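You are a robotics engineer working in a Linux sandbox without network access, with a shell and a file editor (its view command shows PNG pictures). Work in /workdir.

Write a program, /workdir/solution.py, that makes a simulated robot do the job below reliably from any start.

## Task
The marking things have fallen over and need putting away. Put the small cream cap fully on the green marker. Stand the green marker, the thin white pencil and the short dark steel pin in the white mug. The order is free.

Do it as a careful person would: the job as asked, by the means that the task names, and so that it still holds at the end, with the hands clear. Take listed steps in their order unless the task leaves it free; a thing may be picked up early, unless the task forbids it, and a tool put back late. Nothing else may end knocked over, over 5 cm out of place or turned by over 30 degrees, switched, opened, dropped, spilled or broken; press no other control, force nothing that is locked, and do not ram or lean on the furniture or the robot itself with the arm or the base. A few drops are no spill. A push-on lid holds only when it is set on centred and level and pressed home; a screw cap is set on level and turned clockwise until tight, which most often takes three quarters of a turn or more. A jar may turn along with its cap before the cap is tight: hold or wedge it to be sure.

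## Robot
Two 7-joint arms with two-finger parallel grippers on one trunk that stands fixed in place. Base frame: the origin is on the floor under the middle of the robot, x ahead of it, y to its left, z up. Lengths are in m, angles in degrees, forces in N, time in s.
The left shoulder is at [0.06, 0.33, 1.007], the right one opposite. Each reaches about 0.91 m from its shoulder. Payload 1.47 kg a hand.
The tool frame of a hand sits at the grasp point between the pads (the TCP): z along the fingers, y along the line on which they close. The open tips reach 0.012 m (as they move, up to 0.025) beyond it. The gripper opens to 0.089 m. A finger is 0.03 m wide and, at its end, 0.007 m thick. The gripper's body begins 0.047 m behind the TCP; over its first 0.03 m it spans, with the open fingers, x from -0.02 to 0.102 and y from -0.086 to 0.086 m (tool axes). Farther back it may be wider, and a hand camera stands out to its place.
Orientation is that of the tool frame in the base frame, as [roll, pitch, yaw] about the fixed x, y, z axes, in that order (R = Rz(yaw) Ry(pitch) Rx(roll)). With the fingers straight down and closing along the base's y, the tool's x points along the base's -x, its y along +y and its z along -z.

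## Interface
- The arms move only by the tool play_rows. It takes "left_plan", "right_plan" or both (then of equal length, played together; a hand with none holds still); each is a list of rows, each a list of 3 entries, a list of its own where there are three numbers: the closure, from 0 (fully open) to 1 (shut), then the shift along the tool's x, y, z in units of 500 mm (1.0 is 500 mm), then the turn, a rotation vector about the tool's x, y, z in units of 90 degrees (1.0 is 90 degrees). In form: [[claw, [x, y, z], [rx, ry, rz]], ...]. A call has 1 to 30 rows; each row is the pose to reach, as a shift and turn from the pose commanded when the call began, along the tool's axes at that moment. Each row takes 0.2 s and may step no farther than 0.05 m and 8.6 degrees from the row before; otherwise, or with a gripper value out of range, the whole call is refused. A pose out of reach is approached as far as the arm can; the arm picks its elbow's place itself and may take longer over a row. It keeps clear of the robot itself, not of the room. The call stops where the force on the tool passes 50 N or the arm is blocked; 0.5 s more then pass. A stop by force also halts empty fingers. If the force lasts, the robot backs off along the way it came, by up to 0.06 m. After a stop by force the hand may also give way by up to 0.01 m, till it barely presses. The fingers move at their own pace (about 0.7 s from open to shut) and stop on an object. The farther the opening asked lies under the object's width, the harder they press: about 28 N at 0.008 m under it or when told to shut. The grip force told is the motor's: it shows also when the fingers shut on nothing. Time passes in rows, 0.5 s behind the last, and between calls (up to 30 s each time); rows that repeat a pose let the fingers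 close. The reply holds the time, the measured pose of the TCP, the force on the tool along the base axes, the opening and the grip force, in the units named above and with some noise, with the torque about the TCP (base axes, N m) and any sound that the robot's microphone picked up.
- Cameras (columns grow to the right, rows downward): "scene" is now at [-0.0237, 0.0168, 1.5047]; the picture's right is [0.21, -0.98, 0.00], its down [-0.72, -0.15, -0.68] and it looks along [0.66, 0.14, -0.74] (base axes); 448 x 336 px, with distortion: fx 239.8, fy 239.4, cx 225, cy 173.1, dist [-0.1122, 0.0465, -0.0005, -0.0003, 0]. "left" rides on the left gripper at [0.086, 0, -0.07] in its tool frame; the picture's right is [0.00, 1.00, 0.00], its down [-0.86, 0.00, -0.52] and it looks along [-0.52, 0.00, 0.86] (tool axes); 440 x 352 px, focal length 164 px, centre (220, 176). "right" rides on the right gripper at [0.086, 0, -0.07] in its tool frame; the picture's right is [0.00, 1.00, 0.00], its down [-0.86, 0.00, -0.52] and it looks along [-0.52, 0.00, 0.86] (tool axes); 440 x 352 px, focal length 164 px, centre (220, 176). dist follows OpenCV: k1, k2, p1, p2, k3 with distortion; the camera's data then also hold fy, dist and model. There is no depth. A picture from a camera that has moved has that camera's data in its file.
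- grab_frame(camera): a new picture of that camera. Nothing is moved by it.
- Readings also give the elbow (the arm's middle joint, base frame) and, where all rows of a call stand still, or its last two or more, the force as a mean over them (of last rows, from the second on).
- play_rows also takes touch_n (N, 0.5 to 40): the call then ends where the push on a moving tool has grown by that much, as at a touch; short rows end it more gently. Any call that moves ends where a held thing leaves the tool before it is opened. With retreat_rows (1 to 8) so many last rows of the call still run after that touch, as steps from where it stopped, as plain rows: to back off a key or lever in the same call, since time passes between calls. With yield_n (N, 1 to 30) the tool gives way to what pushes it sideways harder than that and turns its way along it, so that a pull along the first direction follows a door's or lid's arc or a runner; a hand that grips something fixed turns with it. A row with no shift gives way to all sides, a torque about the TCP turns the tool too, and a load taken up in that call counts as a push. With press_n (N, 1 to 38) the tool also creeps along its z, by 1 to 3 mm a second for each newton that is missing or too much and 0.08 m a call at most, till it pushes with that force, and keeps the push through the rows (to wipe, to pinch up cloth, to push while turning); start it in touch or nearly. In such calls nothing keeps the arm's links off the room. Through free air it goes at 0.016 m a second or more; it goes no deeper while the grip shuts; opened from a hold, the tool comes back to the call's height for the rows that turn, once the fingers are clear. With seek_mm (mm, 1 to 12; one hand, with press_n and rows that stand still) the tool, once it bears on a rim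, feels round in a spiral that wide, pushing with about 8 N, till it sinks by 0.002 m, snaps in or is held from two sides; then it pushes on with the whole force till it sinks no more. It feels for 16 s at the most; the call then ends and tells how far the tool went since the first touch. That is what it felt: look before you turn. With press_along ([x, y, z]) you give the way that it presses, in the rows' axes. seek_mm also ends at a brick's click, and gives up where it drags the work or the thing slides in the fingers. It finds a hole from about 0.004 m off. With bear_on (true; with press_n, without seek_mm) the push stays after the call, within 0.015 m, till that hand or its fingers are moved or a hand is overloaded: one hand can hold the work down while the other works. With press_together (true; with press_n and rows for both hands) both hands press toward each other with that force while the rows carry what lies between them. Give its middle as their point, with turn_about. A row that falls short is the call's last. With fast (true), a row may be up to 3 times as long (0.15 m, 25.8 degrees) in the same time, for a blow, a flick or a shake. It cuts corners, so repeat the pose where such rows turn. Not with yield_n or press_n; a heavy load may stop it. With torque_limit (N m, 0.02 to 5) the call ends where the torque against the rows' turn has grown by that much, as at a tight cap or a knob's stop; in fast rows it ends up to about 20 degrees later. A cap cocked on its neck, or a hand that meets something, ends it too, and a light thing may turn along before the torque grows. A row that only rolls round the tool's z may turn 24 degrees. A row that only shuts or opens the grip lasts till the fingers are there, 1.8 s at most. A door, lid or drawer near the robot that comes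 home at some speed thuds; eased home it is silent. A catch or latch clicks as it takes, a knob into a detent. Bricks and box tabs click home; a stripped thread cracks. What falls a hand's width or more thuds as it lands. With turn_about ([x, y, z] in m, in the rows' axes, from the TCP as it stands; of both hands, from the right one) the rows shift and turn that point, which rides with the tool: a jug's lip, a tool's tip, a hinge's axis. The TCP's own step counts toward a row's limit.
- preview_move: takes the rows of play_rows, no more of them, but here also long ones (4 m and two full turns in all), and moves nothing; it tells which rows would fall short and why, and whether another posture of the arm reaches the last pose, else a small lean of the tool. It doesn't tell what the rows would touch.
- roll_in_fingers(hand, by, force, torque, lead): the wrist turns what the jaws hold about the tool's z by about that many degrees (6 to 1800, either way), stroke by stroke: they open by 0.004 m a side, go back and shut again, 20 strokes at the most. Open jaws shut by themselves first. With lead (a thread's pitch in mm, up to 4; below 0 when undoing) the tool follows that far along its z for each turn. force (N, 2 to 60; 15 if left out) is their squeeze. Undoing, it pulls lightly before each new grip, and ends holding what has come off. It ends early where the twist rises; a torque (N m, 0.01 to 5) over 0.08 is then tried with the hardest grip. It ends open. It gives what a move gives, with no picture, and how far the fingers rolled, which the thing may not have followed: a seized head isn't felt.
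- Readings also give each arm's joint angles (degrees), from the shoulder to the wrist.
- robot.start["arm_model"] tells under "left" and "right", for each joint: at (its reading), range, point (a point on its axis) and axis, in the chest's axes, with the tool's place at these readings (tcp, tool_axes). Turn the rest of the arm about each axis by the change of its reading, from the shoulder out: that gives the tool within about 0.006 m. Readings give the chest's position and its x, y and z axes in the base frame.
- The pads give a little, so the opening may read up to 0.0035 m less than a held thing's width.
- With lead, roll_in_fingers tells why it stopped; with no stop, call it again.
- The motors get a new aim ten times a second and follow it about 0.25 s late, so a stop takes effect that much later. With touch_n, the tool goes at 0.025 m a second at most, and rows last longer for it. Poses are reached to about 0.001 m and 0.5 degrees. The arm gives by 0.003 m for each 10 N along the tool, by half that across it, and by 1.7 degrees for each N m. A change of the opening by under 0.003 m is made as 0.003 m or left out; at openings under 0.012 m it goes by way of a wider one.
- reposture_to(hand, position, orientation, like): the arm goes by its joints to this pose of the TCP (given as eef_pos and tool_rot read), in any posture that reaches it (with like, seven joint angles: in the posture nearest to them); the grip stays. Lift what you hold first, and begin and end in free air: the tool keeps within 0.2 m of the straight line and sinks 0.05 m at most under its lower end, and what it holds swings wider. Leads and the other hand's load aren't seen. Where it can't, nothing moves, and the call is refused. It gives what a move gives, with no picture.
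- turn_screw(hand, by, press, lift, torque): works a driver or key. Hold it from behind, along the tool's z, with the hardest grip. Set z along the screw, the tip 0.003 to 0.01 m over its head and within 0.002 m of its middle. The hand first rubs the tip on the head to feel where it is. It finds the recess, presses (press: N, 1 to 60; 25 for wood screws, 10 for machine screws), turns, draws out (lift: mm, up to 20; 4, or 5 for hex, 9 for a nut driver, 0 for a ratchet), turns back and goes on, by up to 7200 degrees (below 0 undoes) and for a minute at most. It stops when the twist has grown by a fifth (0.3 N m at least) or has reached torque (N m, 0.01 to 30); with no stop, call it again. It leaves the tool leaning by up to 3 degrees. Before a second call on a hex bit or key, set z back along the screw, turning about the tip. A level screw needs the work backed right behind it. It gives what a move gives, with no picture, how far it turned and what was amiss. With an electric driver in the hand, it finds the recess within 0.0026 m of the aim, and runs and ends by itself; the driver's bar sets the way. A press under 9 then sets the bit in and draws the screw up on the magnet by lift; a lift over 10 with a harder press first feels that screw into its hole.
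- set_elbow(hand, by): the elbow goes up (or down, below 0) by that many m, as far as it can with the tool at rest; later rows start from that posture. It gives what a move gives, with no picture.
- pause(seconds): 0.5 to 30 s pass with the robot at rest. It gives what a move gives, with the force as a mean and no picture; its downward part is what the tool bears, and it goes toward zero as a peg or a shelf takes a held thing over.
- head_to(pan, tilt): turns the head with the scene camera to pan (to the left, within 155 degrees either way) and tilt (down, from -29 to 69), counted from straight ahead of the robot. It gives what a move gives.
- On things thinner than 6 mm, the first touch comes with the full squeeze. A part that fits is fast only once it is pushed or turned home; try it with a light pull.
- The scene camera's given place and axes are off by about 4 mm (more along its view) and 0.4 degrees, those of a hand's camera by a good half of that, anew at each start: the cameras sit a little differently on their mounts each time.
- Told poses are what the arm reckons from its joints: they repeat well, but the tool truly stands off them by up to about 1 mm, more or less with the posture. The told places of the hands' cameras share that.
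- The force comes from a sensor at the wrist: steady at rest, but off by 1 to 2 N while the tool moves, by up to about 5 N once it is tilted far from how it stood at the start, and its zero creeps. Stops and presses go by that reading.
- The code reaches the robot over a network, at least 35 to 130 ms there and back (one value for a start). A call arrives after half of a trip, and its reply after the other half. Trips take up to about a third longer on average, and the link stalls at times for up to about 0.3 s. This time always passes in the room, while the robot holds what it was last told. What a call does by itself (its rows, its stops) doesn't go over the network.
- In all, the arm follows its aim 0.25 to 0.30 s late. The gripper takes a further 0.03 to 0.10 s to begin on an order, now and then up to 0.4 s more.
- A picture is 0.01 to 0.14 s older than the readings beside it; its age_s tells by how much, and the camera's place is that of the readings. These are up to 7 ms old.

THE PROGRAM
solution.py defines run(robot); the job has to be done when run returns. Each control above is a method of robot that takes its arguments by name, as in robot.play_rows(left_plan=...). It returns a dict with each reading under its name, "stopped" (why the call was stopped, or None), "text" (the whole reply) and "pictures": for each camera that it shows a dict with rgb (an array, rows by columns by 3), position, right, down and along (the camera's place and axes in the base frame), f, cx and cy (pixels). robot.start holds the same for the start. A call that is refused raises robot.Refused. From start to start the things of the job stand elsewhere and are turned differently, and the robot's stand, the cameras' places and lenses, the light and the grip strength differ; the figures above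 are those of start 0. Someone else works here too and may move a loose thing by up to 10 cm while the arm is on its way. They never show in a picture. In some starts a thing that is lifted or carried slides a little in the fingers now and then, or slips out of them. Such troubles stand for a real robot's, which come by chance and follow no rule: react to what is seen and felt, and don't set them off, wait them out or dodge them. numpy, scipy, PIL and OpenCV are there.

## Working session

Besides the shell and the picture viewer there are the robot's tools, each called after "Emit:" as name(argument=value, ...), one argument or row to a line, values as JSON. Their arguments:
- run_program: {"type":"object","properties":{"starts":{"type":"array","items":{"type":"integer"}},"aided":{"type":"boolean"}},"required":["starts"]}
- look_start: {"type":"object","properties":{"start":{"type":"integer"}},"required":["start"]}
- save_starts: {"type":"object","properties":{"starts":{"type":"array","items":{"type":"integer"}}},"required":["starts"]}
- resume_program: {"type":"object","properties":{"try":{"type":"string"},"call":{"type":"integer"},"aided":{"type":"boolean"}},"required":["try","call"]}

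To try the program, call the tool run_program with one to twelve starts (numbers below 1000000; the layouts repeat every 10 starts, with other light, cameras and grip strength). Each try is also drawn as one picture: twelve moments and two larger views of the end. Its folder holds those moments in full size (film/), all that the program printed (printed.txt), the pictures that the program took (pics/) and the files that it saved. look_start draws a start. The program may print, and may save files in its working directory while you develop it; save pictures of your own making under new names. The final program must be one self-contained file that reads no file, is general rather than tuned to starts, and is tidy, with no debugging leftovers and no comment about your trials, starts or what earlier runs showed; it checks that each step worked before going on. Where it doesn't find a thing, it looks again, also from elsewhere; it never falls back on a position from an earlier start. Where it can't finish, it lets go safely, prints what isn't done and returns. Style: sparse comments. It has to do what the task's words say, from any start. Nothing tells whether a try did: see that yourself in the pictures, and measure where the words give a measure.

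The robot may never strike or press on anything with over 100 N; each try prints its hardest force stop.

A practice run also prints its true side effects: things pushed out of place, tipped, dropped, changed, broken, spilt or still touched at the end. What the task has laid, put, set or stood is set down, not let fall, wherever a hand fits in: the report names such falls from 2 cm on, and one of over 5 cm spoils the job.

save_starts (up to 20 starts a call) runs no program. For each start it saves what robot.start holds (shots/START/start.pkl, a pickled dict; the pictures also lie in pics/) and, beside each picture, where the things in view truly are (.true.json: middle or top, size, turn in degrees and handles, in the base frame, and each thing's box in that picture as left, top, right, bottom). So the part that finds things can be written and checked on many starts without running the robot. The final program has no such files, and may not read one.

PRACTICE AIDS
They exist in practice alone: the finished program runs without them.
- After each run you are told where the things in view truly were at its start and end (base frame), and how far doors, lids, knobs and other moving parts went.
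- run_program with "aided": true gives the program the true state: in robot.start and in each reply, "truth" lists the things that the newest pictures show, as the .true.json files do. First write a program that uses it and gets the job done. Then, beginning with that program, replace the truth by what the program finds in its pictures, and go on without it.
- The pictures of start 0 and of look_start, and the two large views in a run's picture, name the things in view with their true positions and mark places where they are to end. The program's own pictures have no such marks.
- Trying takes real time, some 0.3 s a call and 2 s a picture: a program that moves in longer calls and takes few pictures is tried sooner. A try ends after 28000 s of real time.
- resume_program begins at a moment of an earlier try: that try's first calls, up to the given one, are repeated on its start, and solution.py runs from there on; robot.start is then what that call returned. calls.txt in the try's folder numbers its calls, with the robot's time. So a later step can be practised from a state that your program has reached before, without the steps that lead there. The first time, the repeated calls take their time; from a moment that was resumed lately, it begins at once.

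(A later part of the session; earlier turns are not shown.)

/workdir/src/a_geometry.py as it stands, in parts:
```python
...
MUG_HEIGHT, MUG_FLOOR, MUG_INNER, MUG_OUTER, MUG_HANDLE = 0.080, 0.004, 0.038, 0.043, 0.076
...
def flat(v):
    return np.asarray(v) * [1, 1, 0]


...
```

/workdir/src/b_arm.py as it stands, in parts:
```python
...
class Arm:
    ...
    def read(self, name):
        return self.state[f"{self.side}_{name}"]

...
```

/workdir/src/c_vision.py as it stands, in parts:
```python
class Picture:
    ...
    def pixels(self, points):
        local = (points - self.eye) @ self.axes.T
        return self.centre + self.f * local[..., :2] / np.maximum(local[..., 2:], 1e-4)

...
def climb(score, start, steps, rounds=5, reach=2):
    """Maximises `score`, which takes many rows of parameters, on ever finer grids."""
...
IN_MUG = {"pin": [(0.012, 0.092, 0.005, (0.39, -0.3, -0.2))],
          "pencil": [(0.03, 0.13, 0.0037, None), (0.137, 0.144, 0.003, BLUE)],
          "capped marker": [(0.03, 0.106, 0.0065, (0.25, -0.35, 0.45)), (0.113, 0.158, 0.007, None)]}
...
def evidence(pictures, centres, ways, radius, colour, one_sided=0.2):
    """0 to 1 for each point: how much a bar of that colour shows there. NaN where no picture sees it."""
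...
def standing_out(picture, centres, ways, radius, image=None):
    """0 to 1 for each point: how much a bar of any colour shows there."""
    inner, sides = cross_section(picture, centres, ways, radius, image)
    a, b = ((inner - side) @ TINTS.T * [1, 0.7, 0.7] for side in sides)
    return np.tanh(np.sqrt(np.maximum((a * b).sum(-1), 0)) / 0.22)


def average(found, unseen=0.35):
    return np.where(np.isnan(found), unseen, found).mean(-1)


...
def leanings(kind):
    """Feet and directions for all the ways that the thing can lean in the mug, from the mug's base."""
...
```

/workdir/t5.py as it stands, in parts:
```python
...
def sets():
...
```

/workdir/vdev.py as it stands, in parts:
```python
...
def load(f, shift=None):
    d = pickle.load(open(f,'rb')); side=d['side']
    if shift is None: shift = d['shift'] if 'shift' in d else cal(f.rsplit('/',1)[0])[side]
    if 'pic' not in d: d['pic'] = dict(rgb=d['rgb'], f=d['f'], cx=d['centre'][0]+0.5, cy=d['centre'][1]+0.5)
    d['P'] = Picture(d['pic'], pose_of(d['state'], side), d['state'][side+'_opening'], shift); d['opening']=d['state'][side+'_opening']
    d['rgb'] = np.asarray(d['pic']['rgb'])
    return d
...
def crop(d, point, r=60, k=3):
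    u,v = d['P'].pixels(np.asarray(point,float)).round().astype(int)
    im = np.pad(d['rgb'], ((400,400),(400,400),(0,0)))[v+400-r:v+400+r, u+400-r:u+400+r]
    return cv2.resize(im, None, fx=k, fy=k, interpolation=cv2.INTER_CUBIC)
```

```bash
cd /workdir && sed -n 420,900p src/d_job.py; cat src/e_dev.py src/z_main.py build.sh
```

```text
        """Poses for the left hand in which it holds the marker out, low over the table."""
        left, right = self.arms
        for spot, yaw, tilt in product(self.free_spots(12), (-60, -30, -90), (65, 45)):
            R = aim(yaw, tilt)
            pose = Pose(spot + 0.025 * Z - R @ left.load.foot, R)
            met = self.over(left.load.in_base(pose), pose, -SEAT)
            points = np.vstack([pose.to_base(left.outline()), met.to_base(right.outline())])
            yield (left.strain(pose) + right.strain(met) + abs(yaw + 60) / 200 + abs(tilt - 65) / 100
                   + np.linalg.norm(flat(spot) - self.home) + short_of(self.leeway(points).min(), 0.03)
                   + short_of(min(self.clearance(points).min(), points[:, 2].min() - self.table), 0.015)), pose

    def line_up(self, before, marker, cap):
        """Each hand's camera sees how far the other hand's thing is off the place where it was gripped."""
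        left, right = self.arms
        for _ in range(5):
            goal = self.over(left.held, left.pose, GAP)
            self.go(right, goal)
            right.settle(goal)
            score, seen = fit_newcomer(left.look(), before, cap.in_base(right.pose), right.pose, 0.022, 0.021, 0.008)
            if score > 0.45:
                right.load = seen.in_tool(right.pose)
            if (right.held.foot - left.held.top) @ left.held.up < GAP - 0.004:
                continue  # the cap hides the tip
            score, seen = fit_held_marker(right.look(), marker.in_base(left.pose), left.pose)
            if score > 0.42:
                seen.foot = seen.at((left.held.top - seen.top) @ seen.up)
                left.load = seen.in_tool(left.pose)
            miss = np.cross(right.held.foot - left.held.top, left.held.up)
            if np.linalg.norm(miss) < 0.0012 and angle(right.held.up, left.held.up) < 4:
                return

    def press_cap(self, offset):
        """Pushes the cap over the tip; tells whether it went home, and backs off if it did not."""
        left, right = self.arms
        marker = left.held
        goal = self.over(marker, left.pose, 0.006)
        right.settle(goal.moved(goal.R[:, 1] * offset[0] + left.pose.R[:, 1] * offset[1]))
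        start, zero = right.pose, right.read("wrist_force")

        def depth():
            return (left.held.top - right.held.foot) @ marker.up

        def push():
            return np.subtract(right.read("wrist_force"), zero) @ marker.up

        right.slide(-(0.006 + SEAT - 0.003) * marker.up, 0.003, touch_n=4)
        home = "snap" in right.heard
        if depth() > SEAT - 0.012 or push() < 2:
            for _ in range(14):
                if push() > (10 if home else 24) or depth() > SEAT + 0.012 or (push() > 5 and depth() < SEAT - 0.012):
                    break
                right.slide(-(0.0015 if home else 0.003) * marker.up)
                home = home or "snap" in right.heard
        home = home or (push() > 20 and abs(depth() - SEAT) < 0.003)
        if not home:
            right.play(right.line(right.pose, start, 0.008))
        for _ in range(12):
            if not home or push() < 2:
                break
            right.slide(np.clip(push() * 0.0004, 0.001, 0.004) * marker.up)
        self.check_loads()
        return home

    def cap_marker(self):
        left, right = self.arms
        self.pick("marker")
        aside = max(0, self.lying["cap"].middle[1] + 0.3 - left.pose.p[1])
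        self.go(left, self.lifted_clear(left, left.pose.moved(aside * Y)), 0.02)
        self.pick("cap")
        _, station = cheapest(self.stations())
        waiting = self.over(left.load.in_base(station), station, GAP).moved(-0.12 * Y)
        self.go(right, self.lifted_clear(right, waiting), 0.02)
        self.go(left, station)
        before, marker, cap = left.look(), left.load, right.load
        for offset in 0.0015 * np.array([(0, 0), (0, 0), (1, 0), (-1, 0), (0, 1), (0, -1)]):
            self.line_up(before, marker, cap)
            if self.press_cap(offset):
                break
        else:
            self.go(right, self.lifted_clear(right, waiting), 0.02)
            raise Setback("the cap does not go on")
        self.capped = True
        left.load.kind = "capped marker"
        right.grip(0.03)
        right.slide(-0.06 * right.pose.R[:, 2])
        self.make_way(right)
        self.put_down(left)

    # ---- standing things in the mug

    def holding(self, arm, rod, R):
        """The pose near the orientation R in which the arm holds its load as `rod` stands in the mug."""
        R = swing(R @ arm.load.up, rod.up) @ R
        return Pose(self.mug + rod.foot - R @ arm.load.foot, R)

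    def stances(self, arm, avoid):
        """Ways to set the held thing down in the mug so that it leans steeply against the rim."""
        kind, other = arm.load.kind, self.other(arm)
        gap = 0.005 if kind == "pin" else 0.002
        out = MUG_INNER - RADIUS[kind] - gap - (MUG_HEIGHT - MUG_FLOOR) * np.tan(np.radians(LEAN[kind]))
        outline = np.vstack([hand_points(opening) for opening in np.linspace(2 * RADIUS[kind], RELEASE[kind], 3)])
        ahead = heading(self.mug - arm.shoulder)
        for side in range(0, 360, 15):
            rod = Rod(kind, out * toward(side) + MUG_FLOOR * Z, turn(Z, side) @ turn(Y, LEAN[kind]) @ Z)
            apart = min([1] + [o.distance(rod.points()).min() for o in self.stood.values()])
            cost = 2 * short_of(apart, 0.025) + sum(angle(toward(side), flat(a.up)) < 40 for a in avoid)
            for swerve in (30, 37, 44):  # a level hand that points straight ahead would flip the wrist over
                pose = self.holding(arm, rod, aim(ahead - arm.sign * swerve, 90))
                points = pose.to_base(outline)
                yield (cost + max(arm.strain(pose), arm.strain(pose.moved(RISE))) + abs(swerve - 37) / 200
                       + short_of(self.clearance(points).min(), 0.008) + short_of(other.distance(points).min(), 0.03)
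                       + short_of(points[:, 2].min() - self.table, 0.03) + 0.5 * pose.R[2, 2]
                       + 0.2 * abs(toward(side) @ pose.R[:, 1])), rod, pose

    def lookouts(self, arm, work):
        """Poses from which this hand's camera sees the mug, and side on what the other hand holds over it."""
        other = self.other(arm)
        for yaw, distance in product(-arm.sign * np.arange(20, 121, 10), (0.23, 0.27, 0.32)):
            R = aim(yaw, 60)
            pose = Pose(self.mug + MUG_HEIGHT * Z + distance * (0.74 * Z - 0.67 * toward(yaw)) - R @ CAMERA, R)
            points = pose.to_base(hand_points(OPEN))
            gap = min(other.distance(points, at).min() for at in (work, work.moved(RISE), other.pose))
            yield (arm.strain(pose) + 2 * short_of(gap, 0.04) + short_of(self.leeway(points).min(), 0.01)
                   + 3 * distance - abs(toward(yaw) @ work.R[:, 1])), pose

    def let_go(self, arm, rod):
        """Leans the thing on the rim and draws the open fingers straight back, as rising ones might catch it."""
        arm.slide(0.001 * rod.up + 0.003 * (rod.kind != "pin") * unit(flat(rod.up)), 0.002)
        arm.grip(RELEASE[rod.kind])
        back = unit(np.maximum(-arm.pose.R[:, 2], [-1, -1, 0]))
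        arm.slide(0.03 * back, 0.006)
        arm.slide(0.065 * back)
        arm.grip(OPEN)
        arm.slide(0.04 * Z)

    def stand(self, arm):
        kind, other, avoid = arm.load.kind, self.other(arm), []
        if arm.load.up[0] < 0:  # a pin taken by its other end
            arm.load = arm.load.flipped()
        _, rod, pose = cheapest(self.stances(arm, avoid))
        self.go(arm, self.lifted_clear(arm, pose.moved(RISE - 0.085 * X)), 0.02)
        other.grip(OPEN)
        self.go(other, cheapest(self.lookouts(other, pose))[1], 0.03)
        before = other.look()
        self.mug = self.locate_mug([before])
        for _ in range(6):
            pose = self.holding(arm, rod, pose.R)
            self.go(arm, pose.moved(RISE))
            picture, held = other.look(), arm.held
            if np.linalg.norm(self.locate_mug([picture]) - self.mug) > 0.006:
                raise Setback("the mug has moved")
            score, seen = fit_newcomer(picture, before, held, arm.pose, 0.07, 0, 0.002)
            if score < 0.35:
                raise Setback(f"the {kind} is not seen in the hand")
            if np.linalg.norm(seen.foot - held.foot) > 0.005:
                arm.load = seen.in_tool(arm.pose)
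            else:
                arm.settle(pose.moved(RISE))
                above = self.lower(arm, pose, 0.008, 0.016, rod.up)
                # A touch that comes early at several places is the floor: the thing has slid in the fingers.
                if not arm.holds(kind) or (above is not None and above < 0.008 + 0.005 * len(avoid)):
                    break
                avoid.append(rod)
                arm.play(arm.line(arm.pose, pose.moved(RISE), 0.015))
            _, rod, pose = cheapest(self.stances(arm, avoid))
        else:
            raise Setback(f"found no way down into the mug for the {kind}")
        self.let_go(arm, rod)
        pictures = [other.look(), arm.look()]
        self.mug = self.locate_mug(pictures[:1])
        score, rod = find_in_mug(pictures, self.mug, kind, rod)
        if score < STOOD_MATCH:
            raise Setback(f"the {kind} is not seen in the mug")
        self.stood[kind] = rod

    # ---- the whole job

    def free_hands(self):
        for arm in reversed(self.arms):
            if arm.pose.p[2] < self.table + 0.08:
                arm.slide(0.05 * Z)
        for arm in reversed(self.arms):
            if arm.load is not None:
                self.clear_for(arm)
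                self.put_down(arm)

    def undone(self):
        return ["cap"] * (not self.capped) + [kind for kind in IN_MUG if kind not in self.stood]

    def do(self, step):
        needed = ["marker", "cap"] if step == "cap" else [step]
        for kind in needed:
            if kind not in self.lying:
                raise NotFound(f"the {kind} is not to be seen")
        if step == "cap":
            self.cap_marker()
        elif self.mug is None:
            raise NotFound("the mug is not to be seen")
        else:
            self.stand(self.pick(step))

    def run(self):
        failures, known, checked = Counter(), False, False
        while True:
            steps = [step for step in self.undone() if self.capped or step != "capped marker"]
            steps += ["check"] * (bool(self.stood) and not checked)
            step = next((step for step in steps if failures[step] < PATIENCE), None)
            if step is None:
                break
            try:
                if not known:
                    self.free_hands()
                    self.survey()
                    known = True
                elif step == "check":
                    failures[step] += 3
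                    seen = self.look_in_mug(self.stood)
                    checked = known = len(seen) == len(self.stood)
                    self.stood = seen
                else:
                    checked = False
                    self.do(step)
            except (Setback, self.robot.Refused) as why:
                print(f"{why}; looking again")
                failures[step] += 4 if isinstance(why, NotFound) else 1
                known = False
        self.finish()

    def finish(self):
        for _ in range(3):
            try:
                self.free_hands()
                for arm in self.arms:
                    self.make_way(arm)
                break
            except (Setback, self.robot.Refused) as why:
                print(why)
        for step in self.undone():
            print("Not done:", "the cap is not on the marker" if step == "cap" else f"the {step} is not in the mug")

import pickle, sys, traceback, time
NAMES = {"pin": "steel pin", "pencil": "mechanical pencil", "marker": "timber marker", "cap": "marker cap", "capped marker": "timber marker"}
FAULT = globals().get('FAULT', None)
class Spy:
    def __init__(s, robot):
        s._r = robot; s.start = robot.start; s.Refused = robot.Refused; s.T = {t['name']: t for t in robot.start.get('truth', [])}; s.job = None; s.low = 9; s.rel = {}; s.k = 0; s.log = open('log.txt', 'w')
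    def say(s, *a):
        print(f'[{s.k}]', *a, file=s.log, flush=True)
    def __getattr__(s, name):
        def call(**kw):
            try: rep = getattr(s._r, name)(**kw); s.k += 1
            except s.Refused as e: s.say('REFUSED', name, e); raise
            if name == 'set_elbow': s.say('elbow', kw['hand'], round(kw['by'], 3), rep[kw['hand'] + '_elbow'], np.round(rep[kw['hand'] + '_joint angles']).astype(int).tolist())
            s.low = min(s.low, *[rep.get(x + '_elbow', [0, 0, 9])[2] for x in ('left', 'right')])
            new = {t['name']: t for t in rep.get('truth', [])}
            if rep.get('heard') or (rep['stopped'] and 'as much as was asked' not in rep['stopped']): s.say('heard', rep.get('heard'), 'stop', (rep['stopped'] or '')[:110])
            held = {}
            for arm in s.job.arms:
                if arm.load is not None and arm.side + '_eef_pos' in rep:
                    held[NAMES[arm.load.kind]] = Pose(np.array(rep[arm.side + '_eef_pos']), Rotation.from_euler('xyz', rep[arm.side + '_tool_rot'], degrees=True).as_matrix()), arm
            mine = {NAMES[a.load.kind] for a in s.job.arms if a.load} | ({'marker cap'} if s.job.capped else set())
            for n, t in new.items():
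                if n in held:
                    pose, arm = held[n]
                    r = pose.R.T @ (np.array(t['centre']) - pose.p); key = (n, arm.side)
                    if key not in s.rel or np.linalg.norm(r - s.rel[key]) > 0.003:
                        m = arm.load.middle if arm.load.kind != 'capped marker' else None
                        s.say('in hand', n, arm.side, np.round(r * 1000, 1), 'model', None if m is None else np.round(m * 1000, 1), 'tilt', t['tilt'], 'exp', round(angle(pose.R @ arm.load.up, Z)), 'op', rep[arm.side + '_opening']); s.rel[key] = r
                elif n in s.T and np.linalg.norm(np.subtract(t['centre'], s.T[n]['centre'])) > 0.0025 and n not in mine:
                    s.say('MOVED', n, s.T[n]['centre'], '->', t['centre'], 'yaw', s.T[n]['yaw'], t['yaw'], 'tilt', s.T[n]['tilt'], t['tilt'], sys._getframe(3).f_code.co_name, sys._getframe(4).f_code.co_name)
            s.T.update(new)
            return rep
        return call

def instrument(spy):
    G = globals(); count = [0]
    def verr(kind, rod):
        t = spy.T.get(NAMES[kind])
        if t is None or rod is None or rod.foot is None: return ''
        mid = rod.at(LENGTH['marker'] / 2) if kind == 'capped marker' else rod.middle
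        return f"err {np.round((mid - t['centre']) * 1000, 1)} tilt {t['tilt']} hd {heading(rod.up):.0f}/{(t['yaw'] + 270) % 360 - 180:.0f}"
    def wrap(name, fmt):
        f = G[name]
        def g(*a, **k):
            r = f(*a, **k)
            if sys._getframe(1).f_code.co_name not in ('find_lying',): spy.say(name, sys._getframe(1).f_code.co_name, fmt(a, r))
            return r
        G[name] = g
    wrap('find_lying', lambda a, r: f'{a[1]} n={len(a[0])} {r[0]:.2f} {verr(a[1], r[1])}')
    wrap('fit_lying', lambda a, r: f'{a[1].kind} {r[0]:.2f} {verr(a[1].kind, r[1])}')
    wrap('find_standing_cap', lambda a, r: f'n={len(a[0])} {r[0]:.2f} {verr("cap", r[1])}')
    def mugerr(m):
        t = spy.T.get('water mug')
        return '' if t is None or m is None else np.round((m - (np.array(t['centre']) - 0.016 * toward(t['yaw'])))[:2] * 1000, 1)
    wrap('find_mug', lambda a, r: f'n={len(a[0])} {r[0]:.2f} {mugerr(r[1])} table {a[1]:.4f}')
    wrap('find_in_mug', lambda a, r: f'{a[2]} n={len(a[0])} {r[0]:.2f} lean {angle(r[1].up, Z):.0f} true {spy.T.get(NAMES[a[2]], {}).get("tilt")}')
    wrap('mouth_darkness', lambda a, r: f'{r:.2f} hd {heading(a[1].up):.0f}')
    wrap('fit_newcomer', lambda a, r: f'{a[2].kind} {r[0]:.2f} dfoot {np.round(a[3].R.T @ (r[1].foot - a[2].foot) * 1000, 1)} dang {angle(r[1].up, a[2].up):.1f}')
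    wrap('fit_held_marker', lambda a, r: f'{r[0]:.2f} dtop {np.round(a[2].R.T @ (r[1].top - a[1].top) * 1000, 1)} dang {angle(r[1].up, a[1].up):.1f}')
    look = Arm.look
    def look2(arm):
        P = look(arm); count[0] += 1
        names = [sys._getframe(k).f_code.co_name for k in range(1, 4)]
        tag = [n for n in names if n not in ('view', '<listcomp>')][0]
        job = spy.job
        pickle.dump(dict(rgb=np.round(np.exp(P.whole) - 10).astype(np.uint8), f=P.f, centre=P.centre, side=arm.side, truth=dict(spy.T), shift=np.median(arm.shifts, axis=0), k=spy.k, table=job.table, mug=job.mug,
                         rods={k: (r.foot, r.up) for k, r in job.lying.items()}, stood=list(job.stood), loads={a.side: (a.load.kind, a.load.foot, a.load.up) for a in job.arms if a.load},
                         state={k: v for k, v in job.state.items() if k not in ('pictures', 'truth', 'text', 'arm_model')}), open(f'p{count[0]:03d}_{tag}.pkl', 'wb'))
        return P
    Arm.look = look2
    def trace(name, fmt=lambda a, r: ''):
        f = getattr(Job, name)
        def g(*a, **k):
            if name in ('stand', 'pick', 'survey', 'cap_marker', 'put_down'): checkpoint(a[0], spy, name)
            try: r = f(*a, **k)
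            except Setback as e:
                if 'get there' in str(e) and not getattr(e, 'told', 0): spy.say([x.read('joint angles') for x in a[0].arms], [x.read('eef_pos') for x in a[0].arms])
                if not getattr(e, 'told', 0): spy.say('SETBACK', name, e); e.told = 1
                raise
            spy.say('done', name, fmt(a, r)); return r
        setattr(Job, name, g)
    trace('choose_grasp', lambda a, r: f'{a[1]} {r[0].side} {r[2]} interim {r[3]} cost {cheapest(a[0].grasps(a[0].lying[a[1]]))[0]:.2f} yaw {heading(r[1].R[:, 0]):.0f}')
    trace('lower', lambda a, r: r if r is None else round(r * 1000, 1))
    trace('press_cap', lambda a, r: r)
    for n in ('survey', 'pick', 'grasp', 'put_down', 'cap_marker', 'stand', 'unwind'): trace(n)

def checkpoint(job, spy, name):
    pack = lambda r: r and (r.kind, r.foot.tolist(), r.up.tolist())
    d = dict(k=spy.k, table=float(job.table), felt=job.table_felt, capped=job.capped, mug=None if job.mug is None else job.mug.tolist(), home=None if job.home is None else job.home.tolist(),
             lying=[pack(r) for r in job.lying.values()], stood=[pack(r) for r in job.stood.values()], arms=[(a.asked, pack(a.load), np.array(a.shifts).tolist()) for a in job.arms], T=spy.T,
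             margin=None if job.margin is None else np.round(job.margin(grid(0, 0.005)), 3).tolist())
    open(f'ck{spy.k:03d}_{name}.txt', 'w').write(repr(d))

def restored(spy, d):
    job = Job.__new__(Job); job.robot = spy; job.state = dict(spy.start); spy.k = d['k']; spy.T = {**d['T'], **spy.T}
    job.left, job.right = job.arms = [Arm(spy, job.state, side) for side in ("left", "right")]
    rod = lambda t: t and Rod(t[0], np.array(t[1]), np.array(t[2]))
    job.table, job.table_felt, job.capped = d['table'], d['felt'], d['capped']; job.mug, job.home = np.array(d['mug']), np.array(d['home'])
    job.lying, job.stood = ({t[0]: rod(t) for t in d[n]} for n in ('lying', 'stood')); job.mistaken = defaultdict(list)
    for a, (asked, load, shifts) in zip(job.arms, d['arms']): a.asked, a.load, a.shifts = asked, rod(load), [np.array(x) for x in shifts]
    M = np.array(d['margin'])
    job.margin = lambda at: ndimage.map_coordinates(M, np.moveaxis(at[..., :2] - SEARCH[:, 0], -1, 0) / 0.005, order=1, cval=-1)
    return job

def run(robot):
    spy = Spy(robot); instrument(spy); t0 = time.process_time()
    job = restored(spy, CK) if 'CK' in globals() else Job(spy); spy.job = job
    try:
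        if not (FAULT and FAULT(job, spy)): job.run()
    except Exception:
        spy.say('CRASH', traceback.format_exc()); print('CRASH')
    spy.say('END', {k.split()[-1]: (v['tilt'], v['foot_top_z'][0]) for k, v in spy.T.items() if 'board' not in k}, 'low', spy.low, 'cpu', round(time.process_time() - t0), 'time', job.state['time_s'])


def run(robot):
    Job(robot).run()
#!/bin/bash
cd /workdir
if [ "$1" = final ]; then cat src/a_geometry.py src/b_arm.py src/c_vision.py src/d_job.py src/z_main.py > solution.py
else cat src/a_geometry.py src/b_arm.py src/c_vision.py src/d_job.py $1 src/e_dev.py > solution.py; fi
python -c "import ast;ast.parse(open('solution.py').read())" && wc -l solution.py
```

```bash
cd /workdir && cat vdev.py mk_sets.py ed.py fl.sh lg.sh res.sh; ls -la /tmp/*.py /tmp/sets.pkl; cat /tmp/f2.py /tmp/f3.py; ls runs | tail -20; ls -t t1*.py; cat t14.py
```

```text
import pickle, glob
exec(open('/workdir/src/a_geometry.py').read()); exec(open('/workdir/src/c_vision.py').read())
from dev import save, tile
def pose_of(st, side): return Pose(np.array(st[side+'_eef_pos']), Rotation.from_euler('xyz', st[side+'_tool_rot'], degrees=True).as_matrix())
def load(f, shift=None):
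    d = pickle.load(open(f,'rb')); side=d['side']
    if shift is None: shift = d['shift'] if 'shift' in d else cal(f.rsplit('/',1)[0])[side]
    if 'pic' not in d: d['pic'] = dict(rgb=d['rgb'], f=d['f'], cx=d['centre'][0]+0.5, cy=d['centre'][1]+0.5)
    d['P'] = Picture(d['pic'], pose_of(d['state'], side), d['state'][side+'_opening'], shift); d['opening']=d['state'][side+'_opening']
    d['rgb'] = np.asarray(d['pic']['rgb'])
    return d
_c={}
def cal(run):
    if run not in _c:
        _c[run]={}
        for f in sorted(glob.glob(run+'/p*_survey.pkl'))[:2]:
            d=load(f,np.zeros(3)); _c[run][d['side']]=camera_shift(d['P'],d['opening'])
    return _c[run]
NAMES = {"pin": "steel pin", "pencil": "mechanical pencil", "marker": "timber marker", "cap": "marker cap", "capped marker": "timber marker"}
def true_rod(T, kind):
    t = T[NAMES[kind]]
    up = toward(t['yaw'] + 90) if t['tilt'] > 45 else Z
    L = LENGTH['marker' if kind == 'capped marker' else kind]
    return Rod(kind, np.array(t['centre']) - up * L / 2, up)
def true_mug(T):
    t=T['water mug']; return flat(t['centre']) - 0.016 * toward(t['yaw']) + 0.87 * Z
def rgb(log): return np.nan_to_num(np.exp(log)-10).clip(0,255).astype(np.uint8)
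def one(run, n): return load(glob.glob(f'/workdir/runs/{run}/p{n:03d}_*.pkl')[0])
def crop(d, point, r=60, k=3):
    u,v = d['P'].pixels(np.asarray(point,float)).round().astype(int)
    im = np.pad(d['rgb'], ((400,400),(400,400),(0,0)))[v+400-r:v+400+r, u+400-r:u+400+r]
    return cv2.resize(im, None, fx=k, fy=k, interpolation=cv2.INTER_CUBIC)
from vdev import *
import itertools
out=[]
for run in sorted(glob.glob('runs/024_*')+glob.glob('runs/03[0-9]_*')):
    fs=sorted(glob.glob(run+'/p*.pkl')); seen=set()
    for tag,g in itertools.groupby(fs,key=lambda f:f.split('_',2)[-1][:-4]):
        g=list(g); sets=[]
        if tag=='look_in_mug': sets=[g[i:i+3] for i in range(0,len(g)-2,3)]
        if tag=='stand' and len(g)>=4: sets=[g[-2:]]
        for s in sets:
            ds=[pickle.load(open(f,'rb')) for f in s]; d=ds[-1]; T=d['truth']
            if len(s)==2 and (d['loads'] or ds[0]['loads'] or d['side']==ds[0]['side']): continue
            m=true_mug(T)
            lab={k:bool(np.linalg.norm(flat(T[NAMES[k]]['centre']-m))<0.04 and T[NAMES[k]]['centre'][2]>0.9) for k in IN_MUG}
            key=(len(s),tuple(lab.values()))
            if key in seen: continue
            seen.add(key)
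            mug=find_mug([load(f)['P'] for f in (s if len(s)==3 else s[:1])],d['table'],lambda p:p[...,2]>0,around(m,0.02))[1]
            out.append((s,mug,lab))
pickle.dump(out,open('/tmp/sets.pkl','wb'))
from collections import Counter
print(Counter((len(s),tuple(l.values())) for s,m,l in out))
def edit(p, pairs):
    s=open(p).read()
    for a,b in pairs:
        if isinstance(a,tuple):
            i=s.index(a[0]); j=s.index(a[1],i) if a[1] else len(s); s=s[:i]+b+s[j:]
        else:
            assert s.count(a)==1,(a,s.count(a)); s=s.replace(a,b)
    open(p,'w').write(s)
#!/bin/bash
for r in runs/$1_start*; do echo "== $r"; grep -E "FAULT|MOVED|SETBACK|END|REFUSED|force|blocked|interim True|mouth|press_cap False" $r/log.txt | grep -v -E "MOVED steel pin.*tilt (1[0-9]|16[0-9]) (1[0-9]|2[0-2]|16[0-9]|15[89]) " | sed 's/mechanical //; s/timber //; s/; the commanded.*//; s/np.str_//g' | cut -c1-185 | head -${2:-24};  grep -A60 CRASH $r/log.txt | tail -6; grep "Not done" $r/printed.txt; done
#!/bin/bash
for r in runs/$1_start*; do echo "== $r"; grep -E "MOVED|SETBACK|END|REFUSED|thud|force|interim True" $r/log.txt | grep -v -E "MOVED steel pin.*tilt (1[0-9]|16[0-9]) (1[0-9]|2[0-2]|16[0-9]|15[89]) stand" | sed 's/mechanical //; s/timber //; s/; the commanded.*//' | cut -c1-150 | awk '!seen[substr($0,index($0,"]"))]++' | head -${2:-14}; grep -A60 CRASH $r/log.txt | tail -6; done
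#!/bin/bash
# res.sh RUN CKFILE extra.py
(echo -n "CK = "; cat runs/$1/$2; echo; cat $3) > /tmp/extra.py; ./build.sh /tmp/extra.py
-rw-r--r-- 1 agent agent  18275 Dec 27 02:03 /tmp/c_old.py
-rw-r--r-- 1 agent agent   4946 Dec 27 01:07 /tmp/e1.py
-rw-r--r-- 1 agent agent    658 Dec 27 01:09 /tmp/e2.py
-rw-r--r-- 1 agent agent   2755 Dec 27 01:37 /tmp/e3.py
-rw-r--r-- 1 agent agent    525 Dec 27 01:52 /tmp/e4.py
-rw-r--r-- 1 agent agent   1874 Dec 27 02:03 /tmp/e5.py
-rw-r--r-- 1 agent agent 155859 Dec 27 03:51 /tmp/extra.py
-rw-r--r-- 1 agent agent   1259 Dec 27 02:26 /tmp/f1.py
-rw-r--r-- 1 agent agent   1027 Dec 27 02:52 /tmp/f2.py
-rw-r--r-- 1 agent agent    528 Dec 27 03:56 /tmp/f3.py
-rw-r--r-- 1 agent agent    763 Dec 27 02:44 /tmp/g1.py
-rw-r--r-- 1 agent agent      0 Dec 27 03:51 /tmp/none.py
-rw-r--r-- 1 agent agent  32655 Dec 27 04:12 /tmp/sets.pkl
-rw-r--r-- 1 agent agent    259 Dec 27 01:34 /tmp/v.py
-rw-r--r-- 1 agent agent    362 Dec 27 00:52 /tmp/verb.py
-rw-r--r-- 1 agent agent    852 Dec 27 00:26 /tmp/x1.py
-rw-r--r-- 1 agent agent    607 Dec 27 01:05 /tmp/x2.py
-rw-r--r-- 1 agent agent    620 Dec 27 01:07 /tmp/x3.py
-rw-r--r-- 1 agent agent    937 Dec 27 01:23 /tmp/x4.py
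-rw-r--r-- 1 agent agent    604 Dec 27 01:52 /tmp/x5.py
-rw-r--r-- 1 agent agent   1235 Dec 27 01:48 /tmp/x6.py
def FAULT(job, spy):
    import os, re
    n = int(re.search(r'start(\d+)', os.getcwd()).group(1)); rng = np.random.default_rng(n)
    kinds = ['cap', 'marker', 'capped marker', 'pencil', 'pin']
    plan = {k: int(rng.integers(1, {'cap': 5, 'marker': 6, 'capped marker': 9, 'pencil': 7, 'pin': 7}[k])) for k in rng.choice(kinds, 2, replace=False)}
    spy.say('FAULT plan', plan)
    for arm in job.arms:
        def hook(arm=arm, play=arm.play):
            def g(poses, **o):
                r = play(poses, **o)
                if arm.load is not None and arm.load.kind in plan and not o:
                    k = arm.load.kind; plan[k] -= 1
                    if plan[k] <= 0:
                        del plan[k]; load = arm.load
                        spy.say('FAULT drop', k, np.round(arm.pose.p, 3))
                        arm.grip(arm.read('opening') + 0.025); arm.grip(0); arm.load = load
                        return 'the held thing left the tool'
                return r
            arm.play = g
        hook()
def FAULT(job, spy):
    def attempt(f):
        for _ in range(3):
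            try: return f()
            except Setback as e:
                print(e); job.free_hands(); job.survey()
    job.survey(); attempt(lambda: job.look_in_mug(['pin', 'pencil', 'capped marker']))
    attempt(lambda: job.do('pencil')); attempt(lambda: job.look_in_mug(['pin', 'pencil', 'capped marker']))
    attempt(lambda: job.do('cap')); attempt(lambda: job.do('capped marker')); attempt(lambda: job.look_in_mug(['pin', 'pencil', 'capped marker']))
033_start73
034_start64
034_start65
034_start66
034_start67
034_start68
034_start69
034_start70
034_start71
034_start72
034_start73
035_start65
036_start74
036_start75
036_start76
036_start77
036_start78
036_start79
036_start80
036_start81
t14.py
t13.py
t12.py
t11.py
t10.py
t1.py
from vdev import *
import warnings; warnings.simplefilter('ignore')
from multiprocessing import Pool
src=open('src/c_vision.py').read()
def job(a):
    run,reg=a
    G=dict(globals()); exec(src.replace('[2, 4, 0.12]',f'[2, 4, {reg}]'),G)
    fs=sorted(glob.glob(run+'/p*.pkl')); out=[]
    for i,f in enumerate(fs):
        if f.endswith('cap_marker.pkl') and i+2<len(fs) and fs[i+1].endswith('line_up.pkl'):
            b=load(f); pri={s:Rod(*v) for s,v in b['loads'].items()}
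            j=i+1
            while j+1<len(fs) and fs[j].endswith('line_up.pkl') and j<i+11:
                l,r=load(fs[j]),load(fs[j+1]); j+=2
                lp,rp=pose_of(l['state'],'left'),pose_of(l['state'],'right')
                cap,mk=pri['right'].in_base(rp),pri['left'].in_base(lp)
                cs,c=G['fit_newcomer'](l['P'],b['P'],cap,rp,0.022,0.021,0.008); ms,m=G['fit_held_marker'](r['P'],mk,lp)
                T=r['truth']; tc=np.array(T['marker cap']['centre']); tm=np.array(T['timber marker']['centre'])
                out.append((run[5:],round(float(cs),2),round(angle(c.up,cap.up),1),round((c.foot-cap.foot)@lp.R[:,1]*1000,1),round((c.middle-tc)@lp.R[:,1]*1000,1),
                  round(float(ms),2),round(angle(m.up,mk.up),1),round((m.top-mk.top)@rp.R[:,1]*1000,1),round((m.middle-tm)@rp.R[:,1]*1000,1)))
    return out
runs=sorted(glob.glob('runs/031_*')+glob.glob('runs/034_*'))
for reg in (0.12,0.5,1.0):
    with Pool(2) as p: R=sum(p.map(job,[(r,reg) for r in runs]),[])
    A=np.array([r[1:] for r in R],float); print(reg,len(A),'capscore,ang,shift,miderr | mscore,ang,shift,miderr'); print(np.round(np.percentile(np.abs(A),[5,50,90,100],axis=0),2))
    if reg==0.5:
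        for r in R:
            if r[0] in('034_start65','031_start62','034_start69'): print(*r)
```

```bash
cd /workdir && cat > t15.py <<'EOF'
from vdev import *
import warnings, sys; warnings.simplefilter('ignore')
from multiprocessing import Pool
S=pickle.load(open('/tmp/sets.pkl','rb'))
def rate(pictures, mug, kind, feet, ups, pw=1, sq=2, one=0.35, mode='pool', col=None):
    parts, weights = [], []
    for a, b, radius, colour in IN_MUG[kind]:
        if col and kind=='pin': colour=col
        points, found, wts = feet + np.linspace(a, b, 3 + int((b - a) / 0.006))[:, None] * ups, [], []
        for picture in pictures:
            eye = picture.eye - mug
            rise = np.maximum(MUG_HEIGHT - points[..., 2:], 0) / (eye[2] - points[..., 2:])
            hidden = (rise[..., 0] > 0) & (np.linalg.norm(flat(points + rise * (eye - points)), axis=-1) > 0.036)
            seen = (standing_out(picture, mug + points, ups, radius) if colour is None else evidence([picture], mug + points, ups, radius, colour, one))
            sight = points - eye
            w = (np.linalg.norm(np.cross(sight, ups), axis=-1) / np.linalg.norm(sight, axis=-1)) ** pw
            found.append(np.where(hidden, np.nan, seen ** sq)); wts.append(w)
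        if mode=='pool':
            found, wts = np.hstack(found), np.hstack(wts)
            parts.append(np.nansum(found*wts, 1) / (0.8 * (~np.isnan(found)*wts).sum(1) + 0.2 * found.shape[1]*0.6**pw))
        else:
            per=[(np.nansum(f*w,1)+0.15*0.6**pw*f.shape[1]*0.15)/((~np.isnan(f)*w).sum(1)+0.15*0.6**pw*f.shape[1]) for f,w in zip(found,wts)]
            parts.append(np.exp(np.mean(np.log(np.add(per,0.03)),0))-0.03)
        weights.append(1 if colour else 0.5)
    return np.exp(np.average(np.log(np.add(parts, 0.02)), 0, weights))
def best(pictures, mug, kind, refine, **o):
    feet, ups = leanings(kind)
    s = rate(pictures, mug, kind, feet, ups, **o)
    if not refine: return s.max()
    k = np.argmax(s); f,u = feet[k,0], ups[k,0]
    def sc(rows):
        ff = f + np.c_[rows[:,:2], 0*rows[:,0]]; uu = f + 0.08*u + np.c_[rows[:,2:], 0*rows[:,0]] - ff
        return rate(pictures, mug, kind, ff[:,None], (uu/np.linalg.norm(uu,axis=1,keepdims=True))[:,None], **o)
    return climb(sc, np.zeros(4), [0.002,0.002,0.0015,0.0015], 2)[1]
V=eval(open('/tmp/V.py').read())
def job(i):
    fs,mug,lab=S[i]; P=[load(f)['P'] for f in fs]
    return [best(P,mug,sys.argv[1],**v) for v in V]
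if __name__=='__main__':
    with Pool(2) as p: R=np.array(p.map(job,range(len(S))))
    pickle.dump(R,open('/tmp/R.pkl','wb'))
    lab=np.array([s[2][sys.argv[1]] for s in S]); n=np.array([len(s[0]) for s in S])
    for j,v in enumerate(V):
        print(v)
        for m in (3,2):
            a,b=np.sort(R[(n==m)&lab,j]),np.sort(R[(n==m)&~lab,j])
            print('  n',m,'present',len(a),np.round(a[:6],2),'med',np.round(np.median(a),2),'absent',len(b),np.round(b[-6:],2))
EOF
cat > /tmp/V.py <<'EOF'
[dict(refine=0,pw=0),dict(refine=0,pw=1),dict(refine=0,pw=2),dict(refine=1,pw=2),dict(refine=1,pw=2,one=0.15),dict(refine=1,pw=2,mode='geo'),dict(refine=1,pw=2,mode='geo',one=0.15)]
EOF
time python t15.py pin
```

```text
{'refine': 0, 'pw': 0}
  n 3 present 46 [0.18 0.2  0.24 0.24 0.26 0.3 ] med 0.44 absent 26 [0.35 0.36 0.36 0.38 0.41 0.42]
  n 2 present 114 [0.2  0.28 0.32 0.35 0.38 0.39] med 0.56 absent 18 [0.23 0.24 0.28 0.29 0.3  0.41]
{'refine': 0, 'pw': 1}
  n 3 present 46 [0.13 0.15 0.17 0.18 0.18 0.2 ] med 0.45 absent 26 [0.18 0.19 0.19 0.2  0.2  0.29]
  n 2 present 114 [0.13 0.14 0.18 0.28 0.29 0.29] med 0.56 absent 18 [0.12 0.13 0.14 0.21 0.23 0.29]
{'refine': 0, 'pw': 2}
  n 3 present 46 [0.14 0.15 0.16 0.18 0.19 0.22] med 0.46 absent 26 [0.18 0.18 0.19 0.21 0.21 0.26]
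  n 2 present 114 [0.14 0.16 0.19 0.28 0.3  0.31] med 0.58 absent 18 [0.14 0.14 0.16 0.23 0.25 0.29]
{'refine': 1, 'pw': 2}
  n 3 present 46 [0.15 0.17 0.19 0.22 0.25 0.26] med 0.51 absent 26 [0.2  0.2  0.21 0.23 0.24 0.3 ]
  n 2 present 114 [0.16 0.19 0.19 0.31 0.33 0.33] med 0.66 absent 18 [0.15 0.16 0.2  0.23 0.28 0.33]
{'refine': 1, 'pw': 2, 'one': 0.15}
  n 3 present 46 [0.13 0.14 0.15 0.19 0.19 0.24] med 0.48 absent 26 [0.18 0.18 0.18 0.22 0.22 0.27]
  n 2 present 114 [0.14 0.14 0.17 0.25 0.29 0.29] med 0.63 absent 18 [0.12 0.13 0.17 0.22 0.25 0.3 ]
{'refine': 1, 'pw': 2, 'mode': 'geo'}
  n 3 present 46 [0.18 0.19 0.2  0.2  0.2  0.21] med 0.41 absent 26 [0.21 0.22 0.23 0.25 0.25 0.33]
  n 2 present 114 [0.2  0.21 0.22 0.25 0.26 0.28] med 0.58 absent 18 [0.18 0.18 0.2  0.24 0.26 0.36]
{'refine': 1, 'pw': 2, 'mode': 'geo', 'one': 0.15}
  n 3 present 46 [0.16 0.17 0.18 0.18 0.18 0.19] med 0.38 absent 26 [0.2  0.21 0.21 0.23 0.24 0.3 ]
  n 2 present 114 [0.18 0.19 0.21 0.22 0.22 0.24] med 0.56 absent 18 [0.16 0.16 0.17 0.22 0.23 0.34]
real	1m6.857s
user	1m49.085s
sys	0m22.146s
```

```bash
cd /workdir && cat > t16.py <<'EOF'
from vdev import *
import sys
S=pickle.load(open('/tmp/sets.pkl','rb')); R=pickle.load(open('/tmp/R.pkl','rb'))[:,int(sys.argv[1])]
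lab=np.array([s[2]['pin'] for s in S]); n=np.array([len(s[0]) for s in S])
idx=[i for i in np.argsort(R) if lab[i] and n[i]==3][:5]+[i for i in np.argsort(-R) if not lab[i] and n[i]==3][:1]
idx2=[i for i in np.argsort(R) if lab[i] and n[i]==2][:4]+[i for i in np.argsort(-R) if not lab[i] and n[i]==2][:2]
rows=[]
for i,j in zip(idx,idx2):
    row=[]
    for k in (i,j):
        fs,mug,l=S[k]; 
        for f in fs:
            d=load(f); t=d['truth']['steel pin']; c=mug+0.07*Z
            r=int(0.075*164/np.linalg.norm(d['P'].eye-c)); im=crop(d,c,r,6); k6=200/(12*r)
            im=cv2.resize(im,(200,200),interpolation=cv2.INTER_AREA); im=(255*(im/255.)**0.7).astype(np.uint8)
            uv=(d['P'].pixels(np.array(t['centre']))-d['P'].pixels(c).round()+r+0.5)*200/(2*r)
            if l['pin']: cv2.circle(im,tuple(uv.round().astype(int).tolist()),2,(255,0,0),-1)
            row.append(im)
        print(fs[0],round(R[k],2),l['pin'],t['tilt'],t['yaw'],np.round((np.array(t['centre'])-mug)*1000))
    rows.append(np.hstack(row))
cv2.imwrite('v/a.png',np.vstack(rows)[...,::-1])
EOF
python t16.py 3
```

```text
runs/031_start60/p070_look_in_mug.pkl 0.15 True 17 -43.0 [ 9. 25. 51.]
runs/031_start63/p048_stand.pkl 0.16 True 161 44.0 [ 11. -23.  50.]
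runs/024_start34/p062_look_in_mug.pkl 0.17 True 15 40.0 [-27.   3.  52.]
runs/031_start60/p068_stand.pkl 0.19 True 17 -43.0 [11. 22. 51.]
runs/031_start63/p050_look_in_mug.pkl 0.19 True 161 44.0 [ 10. -21.  50.]
runs/036_start76/p060_stand.pkl 0.19 True 161 17.0 [-19. -13.  50.]
runs/036_start76/p062_look_in_mug.pkl 0.22 True 161 17.0 [-19. -14.  50.]
runs/030_start42/p035_stand.pkl 0.31 True 20 -163.0 [  9. -21.  49.]
runs/030_start41/p051_look_in_mug.pkl 0.25 True 162 41.0 [ 10. -21.  51.]
runs/036_start74/p037_stand.pkl 0.33 False 90 -90.0 [-202.  -60.    5.]
runs/036_start74/p039_look_in_mug.pkl 0.3 False 90 -90.0 [-203.  -61.    5.]
runs/036_start75/p036_stand.pkl 0.28 False 90 -90.0 [-128.   44.    4.]
```

View /workdir/v/a.png

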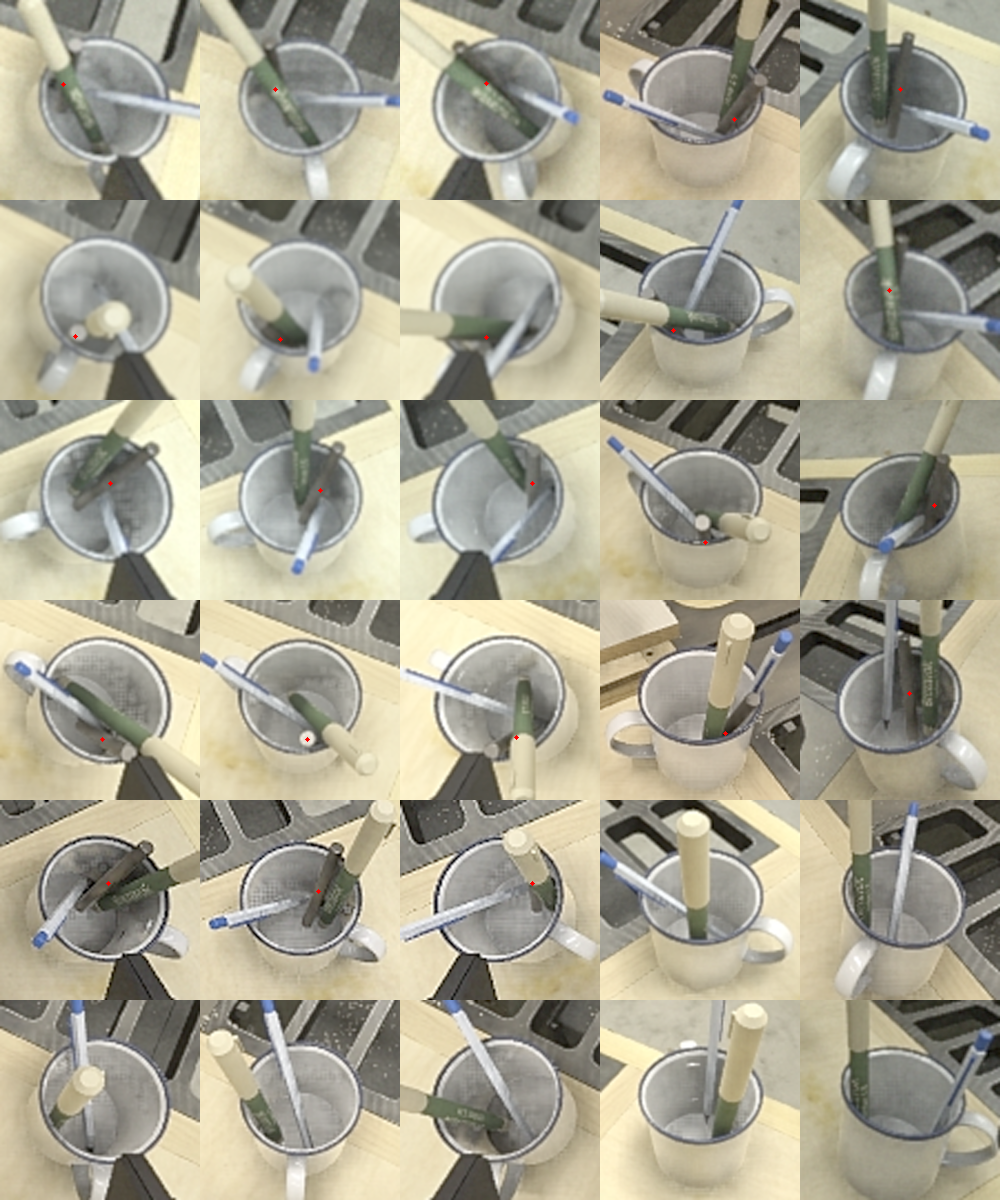

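```bash
cd /workdir && cat > t17.py <<'EOF'
import pickle, numpy as np
S=pickle.load(open('/tmp/sets.pkl','rb')); R=pickle.load(open('/tmp/R.pkl','rb')); V=eval(open('/tmp/V.py').read())
keys=[(len(s[0]),)+tuple(int(x) for x in s[2].values()) for s in S]
for j,v in enumerate(V):
    print(v)
    for k in sorted(set(keys)):
        a=np.sort([R[i,j] for i in range(len(S)) if keys[i]==k]); print('  ',k,len(a),np.round(a[:4] if k[1] else a[-4:],2))
EOF
python t17.py | head -70
```

```text
{'refine': 0, 'pw': 0}
   (2, 0, 1, 0) 9 [0.14 0.14 0.16 0.23]
   (2, 0, 1, 1) 9 [0.28 0.29 0.3  0.41]
   (2, 1, 0, 0) 37 [0.47 0.5  0.5  0.52]
   (2, 1, 0, 1) 1 [0.32]
   (2, 1, 1, 0) 37 [0.45 0.47 0.5  0.5 ]
   (2, 1, 1, 1) 39 [0.2  0.28 0.35 0.38]
   (3, 0, 0, 0) 9 [0.29 0.3  0.35 0.38]
   (3, 0, 1, 0) 8 [0.3  0.33 0.36 0.36]
   (3, 0, 1, 1) 9 [0.29 0.31 0.41 0.42]
   (3, 1, 0, 0) 1 [0.33]
   (3, 1, 0, 1) 1 [0.3]
   (3, 1, 1, 0) 5 [0.43 0.53 0.59 0.59]
   (3, 1, 1, 1) 39 [0.18 0.2  0.24 0.24]
{'refine': 0, 'pw': 1}
   (2, 0, 1, 0) 9 [0.09 0.11 0.12 0.12]
   (2, 0, 1, 1) 9 [0.14 0.21 0.23 0.29]
   (2, 1, 0, 0) 37 [0.46 0.5  0.5  0.5 ]
   (2, 1, 0, 1) 1 [0.3]
   (2, 1, 1, 0) 37 [0.39 0.39 0.41 0.43]
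   (2, 1, 1, 1) 39 [0.13 0.14 0.18 0.28]
   (3, 0, 0, 0) 9 [0.16 0.17 0.18 0.19]
   (3, 0, 1, 0) 8 [0.16 0.18 0.18 0.19]
   (3, 0, 1, 1) 9 [0.18 0.2  0.2  0.29]
   (3, 1, 0, 0) 1 [0.31]
   (3, 1, 0, 1) 1 [0.27]
   (3, 1, 1, 0) 5 [0.4  0.54 0.58 0.63]
   (3, 1, 1, 1) 39 [0.13 0.15 0.17 0.18]
{'refine': 0, 'pw': 2}
   (2, 0, 1, 0) 9 [0.11 0.12 0.13 0.14]
   (2, 0, 1, 1) 9 [0.16 0.23 0.25 0.29]
   (2, 1, 0, 0) 37 [0.47 0.5  0.51 0.52]
   (2, 1, 0, 1) 1 [0.32]
   (2, 1, 1, 0) 37 [0.38 0.4  0.4  0.41]
   (2, 1, 1, 1) 39 [0.14 0.16 0.19 0.28]
   (3, 0, 0, 0) 9 [0.16 0.17 0.18 0.18]
   (3, 0, 1, 0) 8 [0.16 0.16 0.18 0.19]
   (3, 0, 1, 1) 9 [0.16 0.21 0.21 0.26]
   (3, 1, 0, 0) 1 [0.31]
   (3, 1, 0, 1) 1 [0.25]
   (3, 1, 1, 0) 5 [0.43 0.53 0.57 0.66]
   (3, 1, 1, 1) 39 [0.14 0.15 0.16 0.18]
{'refine': 1, 'pw': 2}
   (2, 0, 1, 0) 9 [0.12 0.14 0.15 0.16]
   (2, 0, 1, 1) 9 [0.2  0.23 0.28 0.33]
   (2, 1, 0, 0) 37 [0.55 0.55 0.55 0.59]
   (2, 1, 0, 1) 1 [0.33]
   (2, 1, 1, 0) 37 [0.43 0.44 0.48 0.49]
   (2, 1, 1, 1) 39 [0.16 0.19 0.19 0.31]
   (3, 0, 0, 0) 9 [0.17 0.19 0.2  0.21]
   (3, 0, 1, 0) 8 [0.19 0.19 0.2  0.2 ]
   (3, 0, 1, 1) 9 [0.2  0.23 0.24 0.3 ]
   (3, 1, 0, 0) 1 [0.35]
   (3, 1, 0, 1) 1 [0.3]
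   (3, 1, 1, 0) 5 [0.46 0.63 0.68 0.73]
   (3, 1, 1, 1) 39 [0.15 0.17 0.19 0.22]
{'refine': 1, 'pw': 2, 'one': 0.15}
   (2, 0, 1, 0) 9 [0.09 0.1  0.12 0.13]
   (2, 0, 1, 1) 9 [0.17 0.22 0.25 0.3 ]
   (2, 1, 0, 0) 37 [0.52 0.53 0.53 0.56]
   (2, 1, 0, 1) 1 [0.29]
   (2, 1, 1, 0) 37 [0.4  0.41 0.42 0.44]
   (2, 1, 1, 1) 39 [0.14 0.14 0.17 0.25]
   (3, 0, 0, 0) 9 [0.15 0.17 0.18 0.18]
   (3, 0, 1, 0) 8 [0.16 0.17 0.18 0.18]
   (3, 0, 1, 1) 9 [0.16 0.22 0.22 0.27]
   (3, 1, 0, 0) 1 [0.32]
   (3, 1, 0, 1) 1 [0.26]
   (3, 1, 1, 0) 5 [0.42 0.6  0.64 0.7 ]
   (3, 1, 1, 1) 39 [0.13 0.14 0.15 0.19]
```

```bash
cd /workdir && cat > /tmp/V.py <<'EOF'
[dict(refine=0,pw=0),dict(refine=0,pw=1),dict(refine=1,pw=1)]
EOF
python t15.py pencil; python t15.py "capped marker"
```

```text
{'refine': 0, 'pw': 0}
  n 3 present 61 [0.36 0.4  0.4  0.41 0.43 0.43] med 0.64 absent 11 [0.07 0.07 0.08 0.08 0.1  0.1 ]
  n 2 present 94 [0.33 0.36 0.36 0.37 0.38 0.39] med 0.56 absent 38 [0.12 0.12 0.13 0.13 0.14 0.16]
{'refine': 0, 'pw': 1}
  n 3 present 61 [0.42 0.42 0.43 0.44 0.46 0.48] med 0.62 absent 11 [0.07 0.07 0.07 0.07 0.11 0.12]
  n 2 present 94 [0.33 0.39 0.41 0.41 0.42 0.42] med 0.59 absent 38 [0.1  0.1  0.1  0.1  0.1  0.11]
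{'refine': 1, 'pw': 1}
  n 3 present 61 [0.48 0.55 0.55 0.6  0.61 0.62] med 0.74 absent 11 [0.09 0.09 0.1  0.11 0.13 0.14]
  n 2 present 94 [0.49 0.51 0.51 0.53 0.54 0.54] med 0.77 absent 38 [0.11 0.11 0.12 0.13 0.13 0.13]
{'refine': 0, 'pw': 0}
  n 3 present 49 [0.24 0.3  0.33 0.36 0.36 0.36] med 0.47 absent 23 [0.07 0.07 0.07 0.07 0.07 0.07]
  n 2 present 49 [0.25 0.33 0.38 0.38 0.38 0.4 ] med 0.55 absent 83 [0.07 0.07 0.07 0.08 0.08 0.08]
{'refine': 0, 'pw': 1}
  n 3 present 49 [0.21 0.26 0.3  0.31 0.32 0.33] med 0.45 absent 23 [0.07 0.07 0.07 0.07 0.07 0.07]
  n 2 present 49 [0.22 0.3  0.34 0.35 0.37 0.38] med 0.56 absent 83 [0.08 0.08 0.08 0.08 0.08 0.09]
{'refine': 1, 'pw': 1}
  n 3 present 49 [0.3  0.32 0.34 0.35 0.36 0.36] med 0.52 absent 23 [0.07 0.07 0.07 0.07 0.07 0.09]
  n 2 present 49 [0.23 0.43 0.43 0.44 0.44 0.45] med 0.62 absent 83 [0.08 0.09 0.09 0.1  0.1  0.1 ]
```

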